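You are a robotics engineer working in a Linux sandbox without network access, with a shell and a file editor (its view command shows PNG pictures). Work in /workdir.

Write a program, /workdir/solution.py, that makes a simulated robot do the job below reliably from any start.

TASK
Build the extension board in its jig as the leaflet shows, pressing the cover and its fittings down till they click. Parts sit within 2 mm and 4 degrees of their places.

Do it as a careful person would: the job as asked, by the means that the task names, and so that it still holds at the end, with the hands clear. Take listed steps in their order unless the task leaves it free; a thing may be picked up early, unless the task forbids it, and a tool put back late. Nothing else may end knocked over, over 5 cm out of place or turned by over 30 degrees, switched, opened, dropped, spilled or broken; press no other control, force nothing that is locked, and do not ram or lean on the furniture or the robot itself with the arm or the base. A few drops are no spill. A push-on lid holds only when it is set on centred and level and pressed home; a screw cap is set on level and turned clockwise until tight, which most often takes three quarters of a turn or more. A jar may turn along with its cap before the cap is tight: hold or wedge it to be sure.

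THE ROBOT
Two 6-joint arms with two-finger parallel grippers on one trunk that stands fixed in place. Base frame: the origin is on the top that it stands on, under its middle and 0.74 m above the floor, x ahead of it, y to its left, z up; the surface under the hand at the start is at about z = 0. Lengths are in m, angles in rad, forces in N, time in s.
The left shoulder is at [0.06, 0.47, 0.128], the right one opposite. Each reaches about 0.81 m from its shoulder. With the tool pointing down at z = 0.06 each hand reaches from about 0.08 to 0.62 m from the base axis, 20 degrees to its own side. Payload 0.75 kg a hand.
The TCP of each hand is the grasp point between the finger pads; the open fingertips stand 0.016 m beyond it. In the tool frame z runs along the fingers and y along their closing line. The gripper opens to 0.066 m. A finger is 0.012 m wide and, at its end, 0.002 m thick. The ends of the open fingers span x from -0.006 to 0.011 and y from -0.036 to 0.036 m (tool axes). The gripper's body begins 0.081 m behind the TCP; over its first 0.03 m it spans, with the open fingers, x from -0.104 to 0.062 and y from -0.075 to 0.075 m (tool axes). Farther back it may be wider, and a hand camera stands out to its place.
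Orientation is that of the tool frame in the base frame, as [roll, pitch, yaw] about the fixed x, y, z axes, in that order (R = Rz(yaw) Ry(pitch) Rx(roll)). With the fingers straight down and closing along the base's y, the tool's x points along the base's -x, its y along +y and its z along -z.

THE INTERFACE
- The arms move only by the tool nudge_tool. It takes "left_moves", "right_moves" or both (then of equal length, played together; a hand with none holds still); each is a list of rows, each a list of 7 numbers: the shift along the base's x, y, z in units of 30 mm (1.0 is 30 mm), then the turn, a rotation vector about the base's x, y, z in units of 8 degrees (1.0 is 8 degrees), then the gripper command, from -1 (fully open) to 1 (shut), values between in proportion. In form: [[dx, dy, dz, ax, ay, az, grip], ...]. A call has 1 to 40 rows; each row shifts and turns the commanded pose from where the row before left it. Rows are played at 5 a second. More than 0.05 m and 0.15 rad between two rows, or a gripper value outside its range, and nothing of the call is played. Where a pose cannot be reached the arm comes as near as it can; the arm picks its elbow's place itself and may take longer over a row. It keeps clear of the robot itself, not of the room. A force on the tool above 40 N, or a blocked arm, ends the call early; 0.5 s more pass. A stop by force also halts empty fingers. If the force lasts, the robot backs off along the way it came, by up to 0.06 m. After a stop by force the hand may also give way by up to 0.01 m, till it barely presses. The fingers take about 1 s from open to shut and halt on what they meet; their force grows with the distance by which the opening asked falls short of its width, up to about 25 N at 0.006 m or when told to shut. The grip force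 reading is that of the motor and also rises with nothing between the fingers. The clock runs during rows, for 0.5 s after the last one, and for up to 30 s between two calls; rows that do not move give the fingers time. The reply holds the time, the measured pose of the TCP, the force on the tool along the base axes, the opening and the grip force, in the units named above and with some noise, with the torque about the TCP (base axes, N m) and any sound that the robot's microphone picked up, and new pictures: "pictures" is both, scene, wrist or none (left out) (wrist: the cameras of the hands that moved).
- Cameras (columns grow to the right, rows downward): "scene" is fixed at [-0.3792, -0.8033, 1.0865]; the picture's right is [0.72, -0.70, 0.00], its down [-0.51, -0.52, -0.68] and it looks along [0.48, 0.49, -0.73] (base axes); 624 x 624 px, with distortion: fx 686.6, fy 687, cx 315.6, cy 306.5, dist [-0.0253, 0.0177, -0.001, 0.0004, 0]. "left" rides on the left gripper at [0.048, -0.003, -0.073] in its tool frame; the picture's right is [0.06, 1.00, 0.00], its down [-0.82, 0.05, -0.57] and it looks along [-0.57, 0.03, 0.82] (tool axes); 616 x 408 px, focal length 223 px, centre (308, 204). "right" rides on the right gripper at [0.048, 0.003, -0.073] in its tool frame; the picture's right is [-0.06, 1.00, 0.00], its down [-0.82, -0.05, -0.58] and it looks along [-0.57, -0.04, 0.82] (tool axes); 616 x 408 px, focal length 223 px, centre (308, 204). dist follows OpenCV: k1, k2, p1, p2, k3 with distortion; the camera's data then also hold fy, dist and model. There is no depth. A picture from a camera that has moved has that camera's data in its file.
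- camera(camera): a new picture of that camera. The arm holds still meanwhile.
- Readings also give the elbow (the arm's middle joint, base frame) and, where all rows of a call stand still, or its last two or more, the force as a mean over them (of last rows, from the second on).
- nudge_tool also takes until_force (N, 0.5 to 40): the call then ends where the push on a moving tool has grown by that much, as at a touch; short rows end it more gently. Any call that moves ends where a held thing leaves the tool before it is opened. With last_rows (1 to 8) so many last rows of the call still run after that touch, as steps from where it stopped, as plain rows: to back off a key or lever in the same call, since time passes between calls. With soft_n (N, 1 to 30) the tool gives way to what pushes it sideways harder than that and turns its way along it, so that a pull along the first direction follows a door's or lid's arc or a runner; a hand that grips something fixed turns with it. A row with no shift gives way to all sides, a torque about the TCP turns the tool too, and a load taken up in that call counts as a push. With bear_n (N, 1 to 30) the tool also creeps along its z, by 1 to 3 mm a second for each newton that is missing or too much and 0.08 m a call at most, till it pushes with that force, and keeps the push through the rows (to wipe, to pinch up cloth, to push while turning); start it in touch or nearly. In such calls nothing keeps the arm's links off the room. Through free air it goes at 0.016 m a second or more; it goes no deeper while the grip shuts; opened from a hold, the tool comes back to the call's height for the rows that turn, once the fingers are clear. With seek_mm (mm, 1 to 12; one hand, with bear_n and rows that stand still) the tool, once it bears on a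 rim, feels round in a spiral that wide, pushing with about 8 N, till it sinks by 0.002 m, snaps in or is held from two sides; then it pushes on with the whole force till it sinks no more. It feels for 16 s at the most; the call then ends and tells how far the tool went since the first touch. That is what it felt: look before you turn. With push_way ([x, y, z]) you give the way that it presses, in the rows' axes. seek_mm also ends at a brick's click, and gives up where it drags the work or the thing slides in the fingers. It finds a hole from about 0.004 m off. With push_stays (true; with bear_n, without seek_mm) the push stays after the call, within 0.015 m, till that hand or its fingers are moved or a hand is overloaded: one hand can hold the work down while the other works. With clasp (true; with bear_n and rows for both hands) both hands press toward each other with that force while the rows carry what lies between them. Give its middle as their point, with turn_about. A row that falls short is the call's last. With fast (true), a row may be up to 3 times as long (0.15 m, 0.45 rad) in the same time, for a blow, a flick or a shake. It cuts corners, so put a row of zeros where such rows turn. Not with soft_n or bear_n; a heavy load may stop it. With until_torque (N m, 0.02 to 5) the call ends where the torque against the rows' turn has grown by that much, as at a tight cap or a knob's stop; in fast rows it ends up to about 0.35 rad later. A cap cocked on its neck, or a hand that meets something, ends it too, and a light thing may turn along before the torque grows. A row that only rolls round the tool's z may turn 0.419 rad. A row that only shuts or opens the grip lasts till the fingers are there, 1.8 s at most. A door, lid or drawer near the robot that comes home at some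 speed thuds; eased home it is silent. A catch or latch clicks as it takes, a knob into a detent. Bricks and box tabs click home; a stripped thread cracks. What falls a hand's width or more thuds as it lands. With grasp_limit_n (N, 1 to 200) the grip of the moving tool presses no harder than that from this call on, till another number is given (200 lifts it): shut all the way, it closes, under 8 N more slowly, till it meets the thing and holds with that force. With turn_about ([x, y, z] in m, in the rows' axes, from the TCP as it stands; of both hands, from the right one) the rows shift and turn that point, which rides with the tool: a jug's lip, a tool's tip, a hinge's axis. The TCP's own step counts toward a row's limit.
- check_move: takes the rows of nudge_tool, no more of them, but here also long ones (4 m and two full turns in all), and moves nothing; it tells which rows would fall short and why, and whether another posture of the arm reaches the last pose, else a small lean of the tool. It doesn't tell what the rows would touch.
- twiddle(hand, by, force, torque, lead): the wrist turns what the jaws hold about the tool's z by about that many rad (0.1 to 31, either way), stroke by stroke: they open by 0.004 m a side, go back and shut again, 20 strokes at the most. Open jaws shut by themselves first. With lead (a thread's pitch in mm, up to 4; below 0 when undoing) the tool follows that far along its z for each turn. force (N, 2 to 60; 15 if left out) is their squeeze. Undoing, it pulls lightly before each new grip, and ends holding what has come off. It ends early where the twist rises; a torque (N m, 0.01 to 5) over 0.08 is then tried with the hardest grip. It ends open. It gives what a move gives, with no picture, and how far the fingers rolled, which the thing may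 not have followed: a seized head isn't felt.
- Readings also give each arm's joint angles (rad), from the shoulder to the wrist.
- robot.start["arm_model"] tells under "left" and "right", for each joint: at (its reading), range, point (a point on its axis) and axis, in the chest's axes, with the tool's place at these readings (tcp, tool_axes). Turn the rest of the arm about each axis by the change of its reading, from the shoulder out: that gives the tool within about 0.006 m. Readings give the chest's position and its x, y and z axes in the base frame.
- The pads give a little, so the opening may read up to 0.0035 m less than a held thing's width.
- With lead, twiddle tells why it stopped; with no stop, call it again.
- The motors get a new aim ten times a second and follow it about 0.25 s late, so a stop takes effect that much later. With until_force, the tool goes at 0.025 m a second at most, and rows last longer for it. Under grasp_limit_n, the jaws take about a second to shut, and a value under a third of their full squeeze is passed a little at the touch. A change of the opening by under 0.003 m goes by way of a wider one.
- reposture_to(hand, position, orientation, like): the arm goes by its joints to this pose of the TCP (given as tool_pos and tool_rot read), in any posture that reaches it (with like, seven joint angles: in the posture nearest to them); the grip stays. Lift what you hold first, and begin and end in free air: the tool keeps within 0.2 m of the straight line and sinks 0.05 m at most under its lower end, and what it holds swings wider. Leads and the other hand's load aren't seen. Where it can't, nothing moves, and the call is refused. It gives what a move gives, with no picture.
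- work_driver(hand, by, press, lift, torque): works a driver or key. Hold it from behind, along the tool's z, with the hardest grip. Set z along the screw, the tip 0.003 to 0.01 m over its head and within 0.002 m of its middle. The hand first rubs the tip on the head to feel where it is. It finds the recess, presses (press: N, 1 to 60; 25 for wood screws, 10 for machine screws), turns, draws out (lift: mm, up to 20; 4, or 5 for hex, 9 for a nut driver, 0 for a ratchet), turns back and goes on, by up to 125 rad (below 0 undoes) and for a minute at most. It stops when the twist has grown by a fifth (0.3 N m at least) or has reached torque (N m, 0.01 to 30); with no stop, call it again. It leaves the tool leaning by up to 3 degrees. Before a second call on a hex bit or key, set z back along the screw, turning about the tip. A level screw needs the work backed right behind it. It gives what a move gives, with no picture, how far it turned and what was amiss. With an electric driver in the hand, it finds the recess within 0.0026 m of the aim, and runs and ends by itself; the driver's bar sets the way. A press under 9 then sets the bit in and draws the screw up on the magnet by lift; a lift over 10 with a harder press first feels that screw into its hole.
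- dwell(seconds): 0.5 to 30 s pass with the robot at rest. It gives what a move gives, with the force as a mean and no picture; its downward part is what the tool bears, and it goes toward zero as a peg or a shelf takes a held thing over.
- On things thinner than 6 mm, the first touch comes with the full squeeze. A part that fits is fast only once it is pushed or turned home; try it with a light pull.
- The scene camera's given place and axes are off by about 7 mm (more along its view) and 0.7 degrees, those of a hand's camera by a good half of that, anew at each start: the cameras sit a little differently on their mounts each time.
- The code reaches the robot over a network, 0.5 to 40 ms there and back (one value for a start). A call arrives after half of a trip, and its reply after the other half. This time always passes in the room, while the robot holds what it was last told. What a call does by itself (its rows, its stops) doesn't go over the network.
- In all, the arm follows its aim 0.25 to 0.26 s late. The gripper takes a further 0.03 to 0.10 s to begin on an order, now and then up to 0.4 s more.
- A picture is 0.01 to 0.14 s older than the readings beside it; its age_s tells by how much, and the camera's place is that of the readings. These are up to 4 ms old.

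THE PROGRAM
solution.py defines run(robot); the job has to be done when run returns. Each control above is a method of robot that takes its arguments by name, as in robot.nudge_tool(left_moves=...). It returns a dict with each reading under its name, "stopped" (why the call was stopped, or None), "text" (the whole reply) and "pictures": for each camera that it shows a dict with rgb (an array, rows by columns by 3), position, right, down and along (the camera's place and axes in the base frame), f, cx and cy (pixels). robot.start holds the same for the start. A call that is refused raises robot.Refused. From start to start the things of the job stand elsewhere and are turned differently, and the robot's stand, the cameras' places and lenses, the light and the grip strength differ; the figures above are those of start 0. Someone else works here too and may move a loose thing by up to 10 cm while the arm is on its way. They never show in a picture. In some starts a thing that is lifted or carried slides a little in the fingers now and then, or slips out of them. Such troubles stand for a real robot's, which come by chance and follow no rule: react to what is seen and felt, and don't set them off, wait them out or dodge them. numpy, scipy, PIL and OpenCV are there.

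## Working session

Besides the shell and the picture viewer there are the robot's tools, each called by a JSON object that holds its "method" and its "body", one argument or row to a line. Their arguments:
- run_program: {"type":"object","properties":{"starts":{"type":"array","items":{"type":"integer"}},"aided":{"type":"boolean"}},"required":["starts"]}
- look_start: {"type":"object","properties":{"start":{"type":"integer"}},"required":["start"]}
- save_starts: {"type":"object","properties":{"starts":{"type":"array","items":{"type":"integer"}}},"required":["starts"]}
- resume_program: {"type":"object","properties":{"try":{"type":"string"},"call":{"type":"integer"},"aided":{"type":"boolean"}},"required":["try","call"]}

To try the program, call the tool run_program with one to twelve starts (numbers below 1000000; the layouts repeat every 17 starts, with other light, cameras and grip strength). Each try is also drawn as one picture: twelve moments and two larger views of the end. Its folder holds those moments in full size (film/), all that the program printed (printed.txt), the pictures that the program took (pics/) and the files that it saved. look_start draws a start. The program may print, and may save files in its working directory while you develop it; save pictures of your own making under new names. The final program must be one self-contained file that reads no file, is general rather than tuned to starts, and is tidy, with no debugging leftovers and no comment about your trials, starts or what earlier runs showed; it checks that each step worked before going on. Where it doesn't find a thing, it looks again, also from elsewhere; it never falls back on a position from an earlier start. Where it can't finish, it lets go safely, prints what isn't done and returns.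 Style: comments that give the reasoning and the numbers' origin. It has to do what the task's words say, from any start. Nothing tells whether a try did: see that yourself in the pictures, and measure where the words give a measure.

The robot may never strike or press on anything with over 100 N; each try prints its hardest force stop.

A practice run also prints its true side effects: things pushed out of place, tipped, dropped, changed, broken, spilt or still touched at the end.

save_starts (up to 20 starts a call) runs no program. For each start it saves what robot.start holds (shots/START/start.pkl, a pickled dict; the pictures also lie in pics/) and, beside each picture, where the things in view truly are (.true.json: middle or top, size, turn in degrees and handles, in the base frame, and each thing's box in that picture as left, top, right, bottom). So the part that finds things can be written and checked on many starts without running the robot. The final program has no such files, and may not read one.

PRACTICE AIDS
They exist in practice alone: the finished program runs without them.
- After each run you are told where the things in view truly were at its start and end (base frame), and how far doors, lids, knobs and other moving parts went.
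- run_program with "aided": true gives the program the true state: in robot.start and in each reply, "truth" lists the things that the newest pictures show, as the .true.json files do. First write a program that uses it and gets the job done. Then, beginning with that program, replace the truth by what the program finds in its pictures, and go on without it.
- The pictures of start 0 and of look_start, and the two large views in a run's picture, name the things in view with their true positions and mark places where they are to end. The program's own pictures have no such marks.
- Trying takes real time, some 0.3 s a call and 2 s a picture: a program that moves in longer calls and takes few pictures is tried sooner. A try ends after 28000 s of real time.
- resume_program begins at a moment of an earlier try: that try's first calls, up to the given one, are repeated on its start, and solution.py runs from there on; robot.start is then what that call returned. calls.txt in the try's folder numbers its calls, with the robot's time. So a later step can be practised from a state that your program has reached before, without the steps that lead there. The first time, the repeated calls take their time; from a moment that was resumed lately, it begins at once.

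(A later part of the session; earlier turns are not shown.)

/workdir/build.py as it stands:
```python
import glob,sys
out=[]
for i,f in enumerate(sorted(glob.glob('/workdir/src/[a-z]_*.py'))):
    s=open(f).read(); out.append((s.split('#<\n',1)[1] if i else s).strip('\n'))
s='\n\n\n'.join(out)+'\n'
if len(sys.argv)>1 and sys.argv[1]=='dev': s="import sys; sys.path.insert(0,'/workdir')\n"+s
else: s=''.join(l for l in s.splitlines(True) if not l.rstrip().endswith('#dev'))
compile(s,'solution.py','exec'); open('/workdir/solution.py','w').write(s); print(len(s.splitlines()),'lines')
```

```bash
cd /workdir && sed -n 331,760p src/k_job.py
```

```text
            arm.move(over(kind.depth + 11), picture=True)
            take_aim(pushed=attempt > 0)
            self.phase = 'insert'  #dev
            arm.home_in(over(kind.depth + 3.5), 0.35, arm.held[1][:3, 3])
            trace('over', tw(inv(lookout.board @ place) @ thing.T))  #dev
            arm.lower(offset()[2] - 2.5 * kind.clicks)
            trace('in', tw(inv(lookout.board @ place) @ thing.T), arm.heard.split(), truth_of(thing, arm.reply))  #dev
            if not inside():
                arm.seek()
                trace('in', tw(inv(lookout.board @ place) @ thing.T), arm.heard.split(), truth_of(thing, arm.reply))  #dev
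            if inside():
                return
            trace('EV blocked', kind.name)  #dev
            self.rise(arm, 22)
        raise Setback(f"the {kind.name} does not go in")

    def press(self, arm, thing, turn):
        """Presses on a part with the fingertips, ever harder, till it is heard to snap in."""
        self.phase = 'press'  #dev
        kind = thing.kind

        def touch(turn, height=0):
            return raised(pose(carry(thing.T, kind.press_at), turn), height) @ pose(-FINGERTIP)

        if kind.straddle:
            turn = min((thing.T[:3, :3] @ rot(Z * yaw) @ DOWN for yaw in (0, np.pi)),
                       key=lambda turn: strain(arm, touch(turn)) + 0.2 * apart(touch(turn), arm.tool)[1])
        if kind.straddle or np.linalg.norm((touch(turn) - arm.tool)[:3, 3]) > 70 or arm is not self.active:
            self.travel(arm, touch(turn, 25), picture=True)
            self.lookout.register(arm.view())
        arm.grip(kind.straddle)
        # Till it is pressed, its top may stand up to 7 mm proud.
        arm.home_in(touch(turn, kind.top - kind.press_at[2] + 9), 0.5 if kind.straddle else 1)
        arm.lower((arm.tool - touch(turn))[2, 3] - 2)
        aim = arm.aim
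        for force in (3, 7, 11, 16, 0, 7, 16, 22):
            arm.play([arm.pushed(aim, force)], 2)
            trace('press', force, carry(inv(thing.T) @ arm.tool, FINGERTIP) - kind.press_at, arm.heard.split(), arm.gap)  #dev
            if latched(arm.heard):
                break
        arm.play([aim], 1)
        arm.move(arm.within_reach(touch(turn, 35)))

    def verify(self, arm, thing):
        """Whether a part lies in its place. If it has no click to prove that, it is seen from the side."""
        self.phase = 'verify'  #dev
        if thing.kind.clicks and self.lookout.in_place(arm.view(), thing):
            return True
        view = self.look_across(thing.T, thing.kind).view()
        return (self.lookout.in_place(view, thing)
                or self.lookout.in_place(self.look_across(thing.T, thing.kind, view.camera[:3, 3]).view(), thing))

    def seat(self, arm, thing, place):
        """Leaves a part in its place, checks that it lies there, and presses it home."""
        kind = thing.kind
        self.let_go(arm)
        thing.seat, thing.T, left = place, self.lookout.board @ place, arm.tool
        try:
            self.phase = 'verify'  #dev
            self.rise(arm, headroom(thing, left) + 15, picture=kind.clicks)
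            if not latched(arm.heard) and not self.verify(arm, thing):
                raise Setback(f"the {kind.name} does not lie in its place")
            if kind.clicks and not latched(arm.heard):
                self.press(arm, thing, left[:3, :3])
                if not latched(arm.heard):
                    raise Setback(f"the {kind.name} does not click")
        except Setback:
            self.lookout.unseat(thing)
            raise

    def inspect(self):
        """Strips and terminal block only lie in the shell, so a knock may have moved any of them."""
        for thing in self.room.built():
            if thing.kind is not SHELL and not self.verify(self.active, thing):
                self.lookout.unseat(thing)
                raise Setback(f"the {thing.kind.name} has come out of its place")
        self.mishandled = 0

    # The steps -------------------------------------------------------------------------------

    def pending(self):
        """The steps whose places are still empty."""
        return [(kind, place) for kind, place in STEPS if not any(
            thing.kind is kind and apart(thing.seat, place)[0] < 1 for thing in self.room.built())]

    def build_in(self):
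        """Does the first step that is still to be done."""
        kind, place = self.pending()[0]
        self.kind = kind.name  #dev
        thing = self.choose(kind, place)
        uncovered = not any(other.kind is COVER for other in self.room.built())
        if uncovered and (kind is COVER or self.mishandled) and not self.on_board(thing):
            self.inspect()
        # A cover that has failed to go on is put aside, to show what is under it.
        plan = self.approach(thing, None if kind is COVER and self.on_board(thing) else place)
        self.mishandled += 1
        self.pick(thing, plan)
        arm, seat = plan.arm, inv(self.lookout.board) @ plan.target
        if np.linalg.norm((seat - place)[:3, 3]) > 10:
            self.set_down(arm, plan.target)
            raise Setback(f"the {kind.name} had to be put down and taken another way")
        place, arm.heard = turned_like(kind, place, seat), ""
        try:
            self.insert(arm, place)
        except Setback:
            # One that slips out just over its place may have dropped into it.
            if arm.holds() or np.linalg.norm((thing.T - self.lookout.board @ place)[:2, 3]) > 5:
                raise
        self.seat(arm, thing, place)
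        self.mishandled -= 1
        if not self.room.loose(kind) or COUNTS[kind] == 1:
            self.lookout.fallen.discard(kind)
        if sum(other.kind is kind for other in self.room.built()) == COUNTS[kind]:
            self.room.things = [other for other in self.room.things if other not in self.room.loose(kind)]

    def recover(self):
        """Empties the hand, gets it clear and looks at what has become of the part."""
        self.phase = 'recover'  #dev
        arm = self.active
        if arm is None:
            return
        if arm.holds():
            self.rise(arm, 25)
            return self.set_down(arm)
        thing = arm.held and arm.held[0]
        if arm.opening == 0:
            self.let_go(arm)
        self.rise(arm, max(75 - arm.tool[2, 3], 15))
        if thing:
            self.lookout.forget(thing)
            self.lookout.fallen.add(thing.kind)
        else:
            self.look(arm)

    def attempt(self, step, tries):
        """Tries a step, recovering from each setback. Returns the last one if it never succeeds."""
        trouble = None
        for arm in self.arms:
            arm.mishaps.clear()
        tries = min(tries, 10)  #dev
        for _ in range(tries):
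            trace('==', self.kind, self.arms[0].reply['time'])  #dev
            try:
                if trouble:
                    self.recover()
                return step()
            except (Setback, self.arms[0].robot.Refused) as setback:
                trace('EV setback', self.kind, self.phase, setback)  #dev
                trouble = setback
                if self.active:
                    self.active.mishaps.append(self.active.tool)
        return trouble

    def stand_clear(self):
        if self.active and self.active.held:
            self.recover()
        if self.active:
            self.park(self.active)

    def run(self):
        trouble = self.attempt(self.survey, 3)
        for _ in range(len(STEPS) + 6):  # a few may have to be done again
            if self.pending() and not trouble:
                self.kind = self.pending()[0][0].name  #dev
                trouble = self.attempt(self.build_in, 14)
        self.kind = 'end'  #dev
        self.attempt(self.stand_clear, 3)
        if self.pending():
            print(f"Stopped because {trouble or 'parts keep coming out'}.",
                  "Not built in:", ", ".join(kind.name for kind, _ in self.pending()))


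def headroom(thing, tool):
    """How far the fingertips have to rise from a tool pose to be over a thing's top."""
    top = carry(thing.T, thing.kind.mesh.corners)[:, 2].max()
    return top - carry(tool, FINGERTIP)[2] + 5 * np.sin(tilt_of(tool))


def latched(heard):
    """A catch snaps as it takes, and pops if it lets go again."""
    return heard.rfind("snap") > heard.rfind("pop")


def run(robot):
    return devrun(robot, Job)  #dev
    Job(robot).run()
from dev import devrun  #dev
```

```bash
cd /workdir && python build.py dev && cat ev.sh && sed -n 1,200p src/j_lookout.py
```

```text
2367 lines
#!/bin/bash
# ev.sh RUNPREFIX : events of each start
for d in /workdir/runs/$1*; do echo "## $(basename $d) $(grep -c '==' $d/trace.txt) steps, last: $(grep '==' $d/trace.txt | tail -1) $(tail -1 $d/trace.txt) $(cat $d/printed.txt | head -2 | cut -c1-150)"; grep -E "^[0-9]+ (EV|lost)|Error|^  File" $d/trace.txt | grep -v "${3:-zzzz}" | cut -c1-150 | head -${2:-14}; done
from i_search import *
#<
LOG = []  #dev
# ---------------------------------------------------------------------------------------------
# Keeping track: every picture confirms, moves, adds or removes things, and adds to the calibration.
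# ---------------------------------------------------------------------------------------------

def about_grip(rest, angle):
    """The change of a thing's pose that turns it on the spot, about its middle or a strip's tab."""
    pivot = carry(rest.T, rest.kind.grip_at)
    return inv(rest.T) @ pose(pivot, rot(Z * angle)) @ pose(-pivot) @ rest.T


def turned_like(kind, T, model):
    """Of the poses that cannot be told from T, the one nearest to `model`."""
    yaw, step = yaw_of(inv(T) @ model), 2 * np.pi / kind.turns
    return T @ flat(0, 0, 0, yaw if kind.turns == ROUND else step * round(yaw / step))


Find = collections.namedtuple("Find", "merit rest fit lead askew")


def best_of(finds):
    """A plain face matches anything of its colour, so the finds with more edges are preferred."""
    most = max(find.fit.count for find in finds)
    return max(finds, key=lambda find: find.merit - find.fit.quality * (1 - np.sqrt(find.fit.count / most)))


class Lookout:
    def __init__(self, arms, room):
        self.arms, self.room, self.calibration = arms, room, Calibration(arms)
        self.jig = self.board = None  # the jig, and the frame in which the parts have their places
        self.play = np.eye(4)         # between the two: the shell lies loosely between the stops
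        self.tied = False             # whether both arms know the jig well enough to fit it unsought
        self.fallen = set()           # the kinds of which one may lie any way up
        self.gone = {}                # for a kind, the pose at which one was lost sight of

    def calibrate(self, view, fit, landmark):
        self.calibration.add(view, fit, landmark)
        if self.jig:
            self.set_board(self.calibration.jig, self.calibration.jig @ self.play)
        for thing in self.room.things:
            if thing.sighting:
                self.put_down(thing)
        for arm in self.arms:
            arm.carry_along()

    def set_board(self, jig, board):
        self.jig.T, self.board = jig, board
        for thing in self.room.built():
            thing.T = board @ thing.seat

    def grounded(self, rest, T, camera):
        """The pose of a thing that lies square, slid along the line of sight onto what is under it."""
        kind, place = rest.kind, rest.place(T)
        sight = carry(T, np.r_[kind.grip_at[:2], min(kind.top, 20)]) - camera[:3, 3]
        place[:3] += sight * (self.room.height(place[None], kind)[0] - place[2]) / sight[2]
        return flat(*place) @ rest.T

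    def put_down(self, thing):
        """Sets a thing's pose from its sighting, by the present calibration."""
        (arm, q, seen), kind = thing.sighting, thing.kind
        camera = arm.tool_at(q) @ arm.mount
        T = camera @ seen
        if thing.doubt is None:
            T = self.grounded(thing.rest, T, camera)
        elif kind.radius < 50:
            # A small thing shows its distance poorly, but with nothing near, its lowest corner is on the table.
            sight = (T - camera)[:3, 3]
            lying = pose(-sight * carry(T, kind.mesh.corners)[:, 2].min() / sight[2]) @ T
            if not self.touches(kind, T) and not self.touches(kind, lying):
                T = lying
        thing.T = T

    def forget(self, thing):
        self.room.things.remove(thing)
        self.gone[thing.kind] = thing.T

    def unseat(self, thing):
        """A part is not at its place after all, but probably lies tilted close by."""
        thing.seat, thing.lead, thing.distance = None, 0, 300
        thing.doubt = reframe(thing.T, spread(2, min(np.degrees(4 / thing.kind.radius), 8)))
        self.fallen.add(thing.kind)

    def see_fingers(self, arm):
        view, seen = arm.view(fingers=True), inv(arm.mount)
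        fit = fit_body(view, finger_body(arm.gap), seen, 2 * self.calibration.doubt(view, seen, "fingers"))
        if fit.quality > 0.45:
            self.calibrate(view, fit, "fingers")

    def rests(self, kind):
        return rests_of(kind) if kind in self.fallen else rests_of(kind)[:1]

    def touches(self, kind, T):
        """Whether a part at this pose comes within 3 mm of anything but the table and its own like."""
        return (self.room.obstacles(self.room.loose(kind)).gaps(carry(T, load_points(kind)))[1:] < 3).any()

    def askew(self, rest, T):
        """Whether a thing may lie tilted at this pose: by its shape, or fallen against another."""
        return not rest.square or (rest.kind in self.fallen or not rest.upright) and self.touches(rest.kind, T)

    def fit_near(self, search, rest, T, askew):
        """Fits the edges of a thing that the search has placed at T, right to within 3 px."""
        view, kind = search.view, rest.kind
        seen, height = inv(view.camera) @ T, (T @ inv(rest.T))[2, 3]
        give = (5, 8) if askew else (0.5, 0.5) if height > 1 else (0.2, 0.2)  # in height and in tilt
        turn = 1 if kind.turns == ROUND and not rest.sideways else 20
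        # Only large things show their distance better than the calibration knows it.
        doubt = (self.calibration.doubt(view, seen) * (2 if kind.gauge or kind is LEAFLET else 0.3)
                 + reframe(inv(rest.T), spread((30, 30, give[0]), (give[1], give[1], turn))))
        points = carry(inv(rest.T), rest.probes)
        points = points[view.shows(view.project(carry(seen, points))) | (np.arange(PROBES) % 20 == 0)]
        J = np.transpose([(view.project(carry(seen @ from_twist(step), points))
                           - view.project(carry(seen, points))).ravel() / 1e-4 for step in 1e-4 * np.eye(6)])
        slack = max(3, 1.5 * view.f / np.linalg.norm(seen[:3, 3]))
        doubt = np.linalg.inv(np.linalg.inv(doubt) + J.T @ J / len(points) / slack ** 2)
        starts = [T]
        if askew:
            # It may lean on something, and then lies higher and nearer along the line of sight.
            middle, lying = carry(T, points.mean(0)), T
            for _ in range(3):
                sight = middle - view.camera[:3, 3]
                rise = carry(lying, points.mean(0))[2] - middle[2]
                lying = self.room.dropped(kind, pose(sight * rise / sight[2]) @ T)
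            starts.append(lying)
        return max((fit_body(view, kind.body, inv(view.camera) @ start, doubt, search.scene) for start in starts),
                   key=lambda fit: fit.quality)

    def fit_again(self, search, thing):
        """One picture says little about a tilted thing along its line of sight; earlier ones fill in."""
        view = search.view
        seen = inv(view.camera) @ thing.T
        doubt = 2 * reframe(inv(thing.T), thing.doubt) + self.calibration.doubt(view, seen)
        return fit_body(view, thing.kind.body, seen, doubt, search.scene)

    def appraise(self, search, rest, score, T, known=None):
        """Fits a thing at those turns that leave its outline alike. Returns the best, if it convinces.

        If it is a `known` thing, what earlier pictures have told of its turn and its tilt counts too.
        """
        kind, askew, lead = rest.kind, self.askew(rest, T), 0
        count = (4 if kind is SOCKET and not rest.sideways
                 else 2 if rest.upright and kind.turns == 1 and kind is not LEAFLET else 1)
        turns = [T @ about_grip(rest, 2 * np.pi * k / count) for k in range(count)]
        if rest.upright:
            turns = [self.grounded(rest, turn, search.view.camera) for turn in turns]
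            turns = [turn for turn in turns if 1 < turn[2, 3] < 8] or turns  # sunk in a rack, if one is
        if known:
            turns.sort(key=lambda turn: apart(turn, known.T)[1])
            lead = known.lead * (apart(turns[0], known.T) < [20, 15 * DEG]).all()
        fits = [self.fit_near(search, rest, turn, askew) for turn in turns]
        if known and known.doubt is not None and askew:
            fits[0] = max((self.fit_again(search, known), 0.05), (fits[0], 0), key=lambda e: e[0].quality + e[1])[0]
        merits = [fit.quality * np.sqrt(fit.count) for fit in fits] + [0]
        merits[0] += lead
        fit, lead = fits[np.argmax(merits[:-1])], np.diff(sorted(merits))[-1]
        # The limits lie between the values of true things and of what they can be mistaken for.
        least, total = {JIG: 0.35, FUSE: 0.45, BLOCK: 0.4}.get(kind, 0.3), 0.8
        if kind in STRIPS.values():  # thin, and its brass glints; only the tab tells which one it is
            least, total = 0.12, 0.62 if kind is STRIPS["black"] else 0.45
            tab = search.view.project(carry(fit.T, kind.grip_at + [[x, 0, z] for x in (-4, 0, 4) for z in (0, 4, 8)]))
            match = likeness(search.view.sample(tab[None])[0], kind.mesh.colours[-1], search.view.ceiling, 0.14, 0.3, 2)
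            if np.sort(match * search.view.shows(tab))[4:].mean() < 0.35:  # its sides mirror what is round it
                least = np.inf
        if known:  # it has passed them before
            least, total = 0.7 * least, total - 0.1
        good = fit.quality > least and score + fit.quality > total and (kind is not JIG or lead > 1)
        LOG.append(['fit' if good else 'reject', kind.name, rests_of(kind).index(rest), score, fit.quality, fit.count, lead, T[:3, 3]])  #dev
        # Most things stand upright, so another rest has to match clearly better.
        return Find(score + fit.quality + 0.05 * rest.upright, rest, fit, lead, askew) if good else None

    def adopt(self, search, thing, find):
        view, kind, fit = search.view, thing.kind, find.fit
        seen = fit.T if find.rest.sideways else turned_like(kind, fit.T, inv(view.camera) @ thing.T)
        thing.rest, thing.lead = find.rest, find.lead
        thing.doubt = reframe(view.camera @ fit.T, fit.doubt) if find.askew else None
        thing.distance, thing.merit = np.linalg.norm(seen[:3, 3]), max(thing.merit, find.merit)
        thing.confirmed = view, find.merit
        search.explain([(kind.mesh, seen)])
        if kind is JIG:
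            self.calibrate(view, fit, "jig")
            return
        thing.sighting = view.arm, view.q, seen
        self.put_down(thing)
        if kind.gauge and not find.askew and thing.T[2, 3] < 1 and fit.quality > 0.45 and fit.count > 40:
            self.calibrate(view, fit, "table")

    def check(self, search, thing, closely):
        """Looks for a known thing near its place. It is forgotten if that place is plainly empty."""
        view, rest, kind = search.view, thing.rest, thing.kind
        place, seen = rest.place(thing.T)[None], inv(view.camera) @ thing.T
        in_sight, clear = search.pixels(rest, place)[1][0, :PROBES].mean(), command(view.camera, place, rest.radius)[0]
        if in_sight > 0.2 and clear > 0:
            error = np.sqrt(np.trace(self.calibration.doubt(view, seen, "jig")[:3, :3])) if self.jig else 20
            within, finds = min(6 + 1.5 * error + thing.distance / 80 + 6 * (thing.doubt is not None), 40), []
            score, share, T = search.locate(rest, min(0.8 * in_sight, 0.6), thing.T, within)
            shift = np.linalg.norm((rest.place(T) - place[0])[:2]) if score > 0.15 else np.inf
            there = shift < 2.5 * within
            if there:
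                found = inv(view.camera) @ T
```

{"method": "run_program", "body": {
  "starts": [307,306],
  "aided": true
}}

```text
start 307: the program ran to its end; ended at 972 s after 392 calls; force stops 0; side effects: none; picture: runs/053_start307/film.png
truly, at the start (base frame, m): white lower shell middle [0.228, 0.229, 0.011], turned -116.0 degrees; red contact strip middle [0.316, -0.316, 0.017], turned -89.0 degrees; green contact strip middle [0.393, -0.354, 0.012], turned 93.0 degrees; black contact strip middle [0.497, -0.498, 0.012], turned 150.0 degrees; terminal block middle [0.292, 0.477, 0.01], turned 24.0 degrees; blue cover middle [0.392, -0.065, 0.014], turned -92.0 degrees; socket insert middle [0.131, -0.222, 0.01], turned -117.0 degrees; socket insert middle [0.451, -0.305, 0.01], turned -19.0 degrees; socket insert middle [0.565, -0.265, 0.01], turned 15.0 degrees; socket insert middle [0.517, -0.398, 0.01], turned -16.0 degrees; switch module middle [0.484, 0.473, 0.011], turned -37.0 degrees; fuse holder middle [0.361, 0.17, 0.011], turned 16.0 degrees; pilot lens middle [0.484, 0.428, 0.01], turned -2.0 degrees; leaflet middle [0.569, 0.009, 0.133], turned -92.0 degrees; strip stand middle [0.316, -0.316, 0.006], turned -89.0 degrees; small parts stand middle [0.405, 0.345, 0.007], turned -90.0 degrees
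truly, at the end (base frame, m): white lower shell middle [0.3, -0.023, 0.021], turned -90.0 degrees; blue cover middle [0.3, -0.025, 0.036], turned -90.0 degrees; socket insert middle [0.3, -0.124, 0.049], turned -90.0 degrees; socket insert middle [0.3, -0.078, 0.049], turned -90.0 degrees; socket insert middle [0.3, 0.014, 0.049], turned -90.0 degrees; socket insert middle [0.3, -0.032, 0.049], turned -90.0 degrees; switch module middle [0.3, 0.055, 0.051], turned -90.0 degrees; fuse holder middle [0.286, 0.085, 0.052], turned 90.0 degrees; pilot lens middle [0.313, 0.084, 0.051], turned -172.0 degrees; strip stand middle [0.315, -0.316, 0.006], turned -89.0 degrees; small parts stand middle [0.405, 0.345, 0.007], turned -90.0 degrees

start 306: the program ran to its end; ended at 960 s after 401 calls; force stops 0; side effects: none; picture: runs/053_start306/film.png
truly, at the start (base frame, m): white lower shell middle [0.281, 0.282, 0.011], turned -90.0 degrees; red contact strip middle [0.29, -0.361, 0.017], turned -87.0 degrees; green contact strip middle [0.322, -0.359, 0.017], turned -87.0 degrees; black contact strip middle [0.214, -0.405, 0.012], turned -87.0 degrees; terminal block middle [0.113, 0.043, 0.01], turned 57.0 degrees; blue cover middle [0.371, -0.031, 0.014], turned 99.0 degrees; socket insert middle [0.413, -0.527, 0.01], turned 1.0 degrees; socket insert middle [0.033, -0.188, 0.01], turned 9.0 degrees; socket insert middle [0.436, -0.344, 0.01], turned -104.0 degrees; socket insert middle [0.568, -0.358, 0.01], turned -127.0 degrees; switch module middle [0.214, 0.3, 0.011], turned -31.0 degrees; fuse holder middle [0.408, 0.237, 0.011], turned 43.0 degrees; pilot lens middle [0.401, 0.491, 0.01], turned -99.0 degrees; leaflet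 middle [0.565, -0.043, 0.133], turned -90.0 degrees; strip stand middle [0.29, -0.361, 0.006], turned -87.0 degrees; small parts stand middle [0.355, 0.345, 0.007], turned -90.0 degrees
truly, at the end (base frame, m): white lower shell middle [0.25, -0.024, 0.021], turned -90.0 degrees; blue cover middle [0.25, -0.025, 0.036], turned -90.0 degrees; socket insert middle [0.25, -0.032, 0.049], turned -90.0 degrees; socket insert middle [0.25, -0.078, 0.049], turned -90.0 degrees; socket insert middle [0.25, -0.124, 0.049], turned -90.0 degrees; socket insert middle [0.25, 0.014, 0.049], turned -90.0 degrees; switch module middle [0.251, 0.054, 0.05], turned 90.0 degrees; fuse holder middle [0.237, 0.084, 0.052], turned -5.0 degrees; pilot lens middle [0.264, 0.084, 0.051], turned -40.0 degrees; strip stand middle [0.288, -0.361, 0.006], turned -87.0 degrees; small parts stand middle [0.355, 0.345, 0.007], turned -90.0 degrees
```

```bash
cd /workdir && bash ev.sh 053 30; grep -n -i "switch\|rocker" src/*.py | cut -c1-220; grep -n "switch" runs/053_start306/trace.txt | cut -c1-220 | head -50
```

```text
## 053_start306 16 steps, last: 400 == end 952.90 401 end 84.02 
58 EV slid
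151 EV seek hand): it sank and bears again, or i (-0.00 -0.00 -0.00)
152 EV eased stop (-1.50 -3.70 -2.00)
154 EV adrift [-0.5 -4.2 1.5 3.5 -4.6 0.1]
311 EV setback switch press the switch does not click
## 053_start307 15 steps, last: 391 == end 963.90 392 end 66.66 
36 EV seek None (-0.00 0.00 -0.00)
37 EV eased stop (-1.70 3.90 -0.90)
39 EV adrift [0.4 1.3 -15.9 0.3 7.9 -1.9]
62 EV seek hand): it sank and bears again, or i (-0.00 -0.00 -0.01)
63 EV eased stop (-0.30 -1.10 -0.20)
65 EV adrift [0.0 0.6 -13.3 -2.4 5.2 -0.8]
236 EV slid
279 EV seek None (-0.00 0.00 0.00)
280 EV eased stop (2.10 1.50 3.10)
282 EV adrift [-0.2 -5.8 1.0 0.3 -5.5 -1.6]
315 EV seek and): it sank and bears again, or is (0.00 -0.00 -0.01)
316 EV eased stop (-0.10 1.00 0.50)
318 EV adrift [1.1 -1.5 -5.8 -3.2 1.2 2.1]
343 EV slid
src/c_models.py:85:def switch_mesh():
src/c_models.py:89:    rocker = oblong(12.2, 20.2, 20.3, 0, -0.4)
src/c_models.py:90:    rocker[:, 2] += 1.45 * np.sign(rocker[:, 1])
src/c_models.py:91:    m.solid([oblong(12.2, 20.2, 18, 0, -0.4), rocker], RED)
src/c_models.py:183:# A push on the sloping rocker would tilt the switch, and a catch holds a part as it finds it. So a
src/c_models.py:184:# finger presses on each end of its frame, with 2 mm to spare toward the rocker's high end and the edge.
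src/c_models.py:185:SWITCH = Kind("switch", switch_mesh(), [(0, 28), (QUARTER, 19)], (0, 0, 11), depth=11, clicks=True,
src/c_models.py:197:            [(SOCKET, x, 0) for x in WINDOWS] + [(SWITCH, -79, 0), (LENS, -109, 13.5), (FUSE, -109, -13.5)]])
src/c_models.py:199:SOUGHT = (LEAFLET, JIG, STAND, COVER, SHELL, BLOCK, SOCKET, TERMINAL, *STRIPS.values(), SWITCH, LENS, FUSE)
src/i_search.py:33:        # A fallen part lies square unless it rests on a rocker, a tab or the edge of a flange.
src/i_search.py:34:        self.square = self.upright or not (kind in (SWITCH, *STRIPS.values()) or kind is SOCKET and self.sideways)
src/k_job.py:213:        if thing.doubt is not None or kind is SWITCH:  # a tilt, also the rocker's, shows only from the side
43:7 fit switch 0 0.78 0.69 101 1.56 [222.7 300.1 0.0]
44:7 new switch 0 1.53 [223.8 303.1 -0.4]
74:12 reject switch 0 0.26 0.22 39 0.16 [607.3 -368.6 0.0]
110:19 reject switch 0 0.25 0.16 54 0.14 [334.1 -575.3 0.0]
117:20 reject switch 0 0.34 0.05 55 0.01 [222.1 65.7 10.0]
118:20 reject switch 0 0.26 0.13 49 0.03 [213.3 -525.5 0.0]
128:22 fit switch 0 0.73 0.53 48 0.92 [216.2 302.6 0.0]
132:23 fit switch 0 0.68 0.56 184 0.94 [216.6 301.7 0.0]
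270:109 fit switch 0 0.37 0.72 53 1.64 [215.4 299.4 0.0]
454:238 reject switch 0 0.29 0.11 102 0.22 [486.3 -265.1 0.0]
483:268 == switch 378.30
484:270 fit switch 0 0.74 0.72 139 4.19 [215.3 300.8 0.0]
485:270 plan switch left 0.63 44 [216.0 299.9 0.0] [-4.0 0.0 -26.5 0.0 0.0 0.0] [250.5 54.1 39.5]
486:271 fit switch 0 0.75 0.61 114 4.65 [214.4 300.9 0.0]
488:271 plan switch left -0.37 44 [215.2 299.8 0.0] [-4.0 0.0 -26.5 0.0 0.0 0.0] [250.5 54.1 39.5]
489:272 fit switch 0 0.70 0.63 145 5.54 [214.8 300.8 0.0]
490:272 plan switch left -0.37 44 [215.5 299.4 0.0] [-4.0 0.0 -26.5 0.0 0.0 0.0] [250.5 54.1 39.5]
512:289 seat switch 0.40 0.48 125 [1.3 3.1 6.7] [1.5 -2.1 3.4 0.5 0.4 -0.5] [0.8 -0.8 5.3 5.7 0.8 -1.2]
516:290 seat switch 0.14 0.53 107 [1.9 3.2 8.3] [0.5 -1.3 1.4 0.3 0.1 0.1] [1.6 -0.8 6.9 6.0 0.3 -0.8]
520:292 seat switch 0.17 0.61 133 [2.4 2.3 8.5] [-0.4 0.4 1.2 -0.1 -0.1 0.0] [-1.4 0.5 6.6 7.0 -2.2 0.9]
536:311 EV setback switch press the switch does not click
537:311 == switch 767.10
540:313 fit switch 0 0.48 0.52 123 0.65 [248.0 51.3 51.4]
543:314 fit switch 0 0.52 0.43 127 2.02 [247.4 62.7 50.4]
544:314 fit switch 0 0.64 0.43 127 1.25 [248.4 61.6 50.4]
545:314 fit switch 0 0.53 0.37 118 1.05 [246.8 64.5 50.4]
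546:314 reject switch 1 0.39 0.16 123 1.77 [259.9 78.3 64.2]
547:314 reject switch 2 0.27 0.35 84 3.21 [249.1 66.0 72.1]
548:314 reject switch 4 0.37 0.43 56 3.18 [251.2 71.4 59.7]
549:314 reject switch 5 0.29 0.22 133 2.50 [259.0 53.5 59.7]
550:314 plan switch left 3.82 26 [252.8 53.1 44.5] [0.0 -0.7 -28.0 9.4 -9.4 89.6] [251.4 54.5 39.3]
553:315 fit switch 0 0.46 0.60 90 0.89 [247.9 54.5 50.1]
554:315 fit switch 0 0.46 0.49 115 0.16 [249.7 53.5 50.1]
555:315 reject switch 1 0.35 0.34 89 3.16 [263.6 52.5 63.9]
556:315 reject switch 3 0.29 0.39 93 3.74 [264.6 52.4 63.9]
557:315 reject switch 4 0.26 0.18 81 1.65 [260.5 44.5 59.4]
558:315 plan switch left 3.38 26 [252.5 53.8 41.6] [0.0 -1.0 -28.5 -14.1 -14.1 -89.2] [251.5 54.0 39.2]
561:316 fit switch 0 0.37 0.57 120 0.95 [250.9 55.0 50.2]
562:316 reject switch 0 0.38 0.41 165 0.61 [249.7 52.4 50.2]
563:316 reject switch 1 0.33 0.31 130 3.49 [268.6 54.2 64.1]
564:316 fit switch 3 0.31 0.53 83 4.83 [265.6 54.9 64.1]
565:316 reject switch 4 0.27 0.22 116 2.38 [260.3 45.3 59.5]
566:316 plan switch left 2.71 26 [252.7 53.8 43.7] [-0.0 0.7 -28.0 -9.4 -9.4 -89.6] [251.0 54.0 39.1]
588:334 seat switch 0.53 0.56 123 [0.4 0.2 5.0] [-0.3 0.7 3.7 -0.1 -0.1 0.1] [0.0 -0.1 4.6 -0.7 -1.1 0.2]
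```

```bash
cd /workdir && sed -n 200,359p src/j_lookout.py
```

```text
                found = inv(view.camera) @ T
                if shift < 5 and score > 0.4:
                    seen = found
                if share > 0.3 and (closely or shift > 8 or score < 0.4 or kind.radius > 100
                                    or np.linalg.norm(found[:3, 3]) < 0.85 * thing.distance):
                    finds.append(self.appraise(search, rest, score, T, thing))
                    there = score > 0.5
                if closely and shift > 2 and kind in STRIPS.values():  # its colours hardly place it lengthwise
                    finds.append(self.appraise(search, rest, score, thing.T, thing))
                if share > 0.3 and shift > 8:  # with its ends out of sight, its old place gets a head start
                    old_score, _, T = search.locate(rest, 0, thing.T, 2)
                    finds.append(old_score > 0.4 and self.appraise(search, rest, old_score + 0.1, T, thing))
            if kind.grips and kind.radius > 80 and (closely or score < 0.5):
                # A long part that has been moved along itself still half matches at its old place.
                other_score, share, T = search.locate(rest, 0.35)
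                if other_score > max(score + 0.1, 0.4) and share > 0.3:
                    finds.append(self.appraise(search, rest, other_score, T))
            # From afar, its way up may have been mistaken. A round part topples even if only shifted.
            if closely and (kind in self.fallen or kind.turns == ROUND):
                for other in rests_of(kind):
                    score, share, T = search.locate(other, 0.6, flat(*place[0]) @ other.T, within, any_turn=True)
                    if score > 0.25:
                        finds.append(self.appraise(search, other, score, T))
            if not there and not any(finds):  # the edges may show what the colours do not
                finds.append(self.appraise(search, rest, 0.25, thing.T, thing))
            if any(finds):
                return self.adopt(search, thing, best_of([find for find in finds if find]))
            if not there and in_sight > 0.7 and clear > 0.7 and kind is not JIG:
                probes = carry(seen @ inv(rest.T), rest.probes)
                if (view.cast(search.scene, view.project(probes))[1] > probes[:, 2] - 12).mean() > 0.8:
                    LOG.append(['lost', kind.name, score, share, thing.T[:3, 3]])  #dev
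                    return self.forget(thing)
        search.explain([(kind.mesh, seen)])

    def discover(self, search, kind):
        """Looks for a thing that is not known yet, and tells whether one was found."""
        least_share, finds = 0.3 if kind is LEAFLET else 0.5 if kind.radius > 100 else 0.75, []
        for rest in self.rests(kind):
            tried = []
            for _ in range(3 if rest.upright else 2):
                score, share, T = search.locate(rest, least_share, tried=tried)
                if score < 0.25:
                    break
                tried.append(T)
                find = share >= least_share and self.appraise(search, rest, score, T)
                # One more than there should be is either one that has been moved, or the truer find.
                if find and (sum(thing.kind is kind for thing in self.room.things) < COUNTS[kind] or any(
                        np.linalg.norm((thing.T - T)[:2, 3]) < 130 or thing.merit < find.merit
                        for thing in self.room.loose(kind))):
                    finds.append(find)
                    break
        if not finds:
            return False
        find = best_of(finds)
        thing = Thing(find.rest, search.view.camera @ find.fit.T)
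        # Two parts cannot fill the same space: the one that matches this picture better is kept.
        for other in [other for other in self.room.things if other.seat is None and overlap(thing, other)]:
            if other.confirmed[0] is search.view and other.confirmed[1] >= find.merit:
                return False
            LOG.append(['lost to overlap', other.kind.name, other.T[:3, 3]])  #dev
            self.forget(other)
        LOG.append(['new', kind.name, rests_of(kind).index(find.rest), find.merit, thing.T[:3, 3]])  #dev
        self.room.things.append(thing)
        if kind is JIG:
            self.jig, self.calibration.state[-3:] = thing, (*thing.T[:2, 3], yaw_of(thing.T))
        self.adopt(search, thing, find)
        return True

    def register(self, view):
        """Fits the jig with all that is built into it, then the board alone. These poses, unlike the
        calibration's, hold to a few tenths of a millimetre near where the hand is now."""
        built, seen = self.room.built(), inv(view.camera) @ self.calibration.jig
        board = [(thing.kind.mesh, thing.seat) for thing in built]
        fit = fit_body(view, JIG.body + [(mesh, self.play @ seat) for mesh, seat in board], seen,
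                       2 * self.calibration.doubt(view, seen, "jig"), self.scene(view, built + [self.jig]))
        trace('reg', fit.quality, fit.count, tw(inv(seen) @ fit.T))  #dev
        if fit.quality < 0.3 or fit.count < 40:
            return False
        self.calibrate(view, fit, "jig")
        self.set_board(view.camera @ fit.T, view.camera @ fit.T @ self.play)
        if board:
            alone = fit_body(view, board, fit.T @ self.play, spread((0.6, 0.6, 0.3), (0.2, 0.1, 0.25)),
                             self.scene(view, built))
            play = inv(fit.T) @ alone.T
            trace('board', alone.quality, alone.count, tw(play))  #dev
            if alone.quality > 0.3 and alone.count > 100:
                self.play = flat(*np.clip(play[:2, 3], -1.5, 1.5), 0, yaw_of(play))
                self.set_board(self.jig.T, view.camera @ alone.T)
        return True

    def scene(self, view, without):
        return [(thing.kind.mesh, inv(view.camera) @ thing.T) for thing in self.room.things if thing not in without]

    def see_in_hand(self, arm, pushed=False):
        """Measures the held part's pose in the tool, and tells how well the picture matches it.

        The camera cannot tell a part that hangs lower from one shifted toward it. But its weight only
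        lets a part sink and pivot between the pads; it is shifted only when it has been `pushed`.
        """
        view, thing = arm.view(), arm.held[0]
        kind, tips = thing.kind, inv(arm.mount @ arm.anchor) @ pose(FINGERTIP)
        up = arm.tool[2, :3]
        grip = tips @ pose(turn=rot(Y * np.arctan2(-up[0], -up[2])))  # y between the pads, z downward
        if arm.gap < 20:  # between close fingers, a part's top lies in their shadow
            view.toplight = 0.1
        sink, pivot = 3, 5 if pushed or kind.radius > 80 else 1
        if kind in STRIPS.values() and not pushed:  # it swings on its tab; sinking too, it would look level
            sink, pivot = 0.5, 8
        held, slid = (fit_body(view, kind.body, arm.anchor, reframe(grip, doubt), self.scene(view, [thing]))
                      for doubt in (spread((0.4, 0.3, 0.2), (0.2, 0.3, 0.6)),
                                    spread((2 if pushed else 0.3, 0.3, sink), (0.3, pivot, 0.7))))
        trace('hand', held.quality, slid.quality, held.count, tw(inv(arm.anchor @ grip) @ held.T @ grip), tw(inv(arm.anchor @ grip) @ slid.T @ grip), arm.gap)  #dev
        if slid.quality > max(held.quality + 0.1, 0.3):
            trace('EV slid')  #dev
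            arm.anchor, held = slid.T, slid
        arm.held = thing, arm.mount @ (held.T if held.quality > 0.25 else arm.anchor)
        arm.carry_along()
        trace('truth', truth_of(thing, arm.reply))  #dev
        return held.quality

    def in_place(self, view, thing):
        """Whether a picture shows a part at its seat or on its catch, and not better somewhere beside."""
        self.register(view)
        kind, seen, others = thing.kind, inv(view.camera) @ thing.T, self.scene(view, [thing])
        # A part that has caught on a rim has one end up by its depth.
        tilt = min(np.degrees(kind.depth / kind.radius), 12)
        there, beside = (fit_body(view, kind.body, seen, doubt, others) for doubt in (
            spread((0.5, 0.5, 0.7), (0.4, min(tilt / 12, 0.4), 0.4)), spread((3, 1.5, 4), (4, tilt / 2, tilt / 3))))
        off = np.abs(carry(inv(seen) @ beside.T, kind.mesh.corners) - kind.mesh.corners).max(0)
        trace('seat', kind.name, there.quality, beside.quality, there.count, off, tw(inv(seen) @ there.T), tw(inv(seen) @ beside.T))  #dev
        trace('truth', truth_of(thing, view.arm.reply))  #dev
        best = beside if (off < [3, 3, kind.proud + 1.5 if kind.clicks else 3]).all() else there
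        least = max(beside.quality - 0.05, 0.3)
        if kind in STRIPS.values():
            # It can wedge leaning in its channel, which puts the top of its tab 3 mm aside.
            if abs(carry(inv(seen) @ beside.T, kind.grip_at + 8 * Z)[1]) > 1.8:
                return False
            # With one end perched beyond the channel's, much of it still matches at its seat.
            perches = [pose((5 * end, 0, RECESS / 2), rot(-Y * end * RECESS / 2 / kind.radius)) for end in (-1, 1)]
            least = max(beside.quality - 0.05, *(
                fit_body(view, kind.body, seen @ perch, spread((2.5, 1, 0.7), (3, 0.4, 0.4)), others).quality + 0.04
                for perch in perches), 0.25)
        return best.count > 20 and best.quality > least

    def observe(self, view, target=None):
        search, kinds = Search(view, self.room), SOUGHT
        if self.tied:
            if command(view.camera, self.jig.T[None, :3, 3], JIG.radius) > 0:
                self.register(view)
            search.explain([(thing.kind.mesh, inv(view.camera) @ thing.T) for thing in [self.jig] + self.room.built()])
            kinds = [kind for kind in SOUGHT if kind is not JIG]
        for kind in kinds:
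            for thing in sorted(self.room.loose(kind), key=lambda thing: thing is target):
                self.check(search, thing, thing is target)
            for _ in range(COUNTS[kind] - sum(thing.kind is kind for thing in self.room.built())):
                if kind in (JIG, LEAFLET) and self.room.loose(kind) or not self.discover(search, kind):
                    break
        for entry in LOG: trace(*entry)  #dev
        LOG.clear()  #dev
        return search
```

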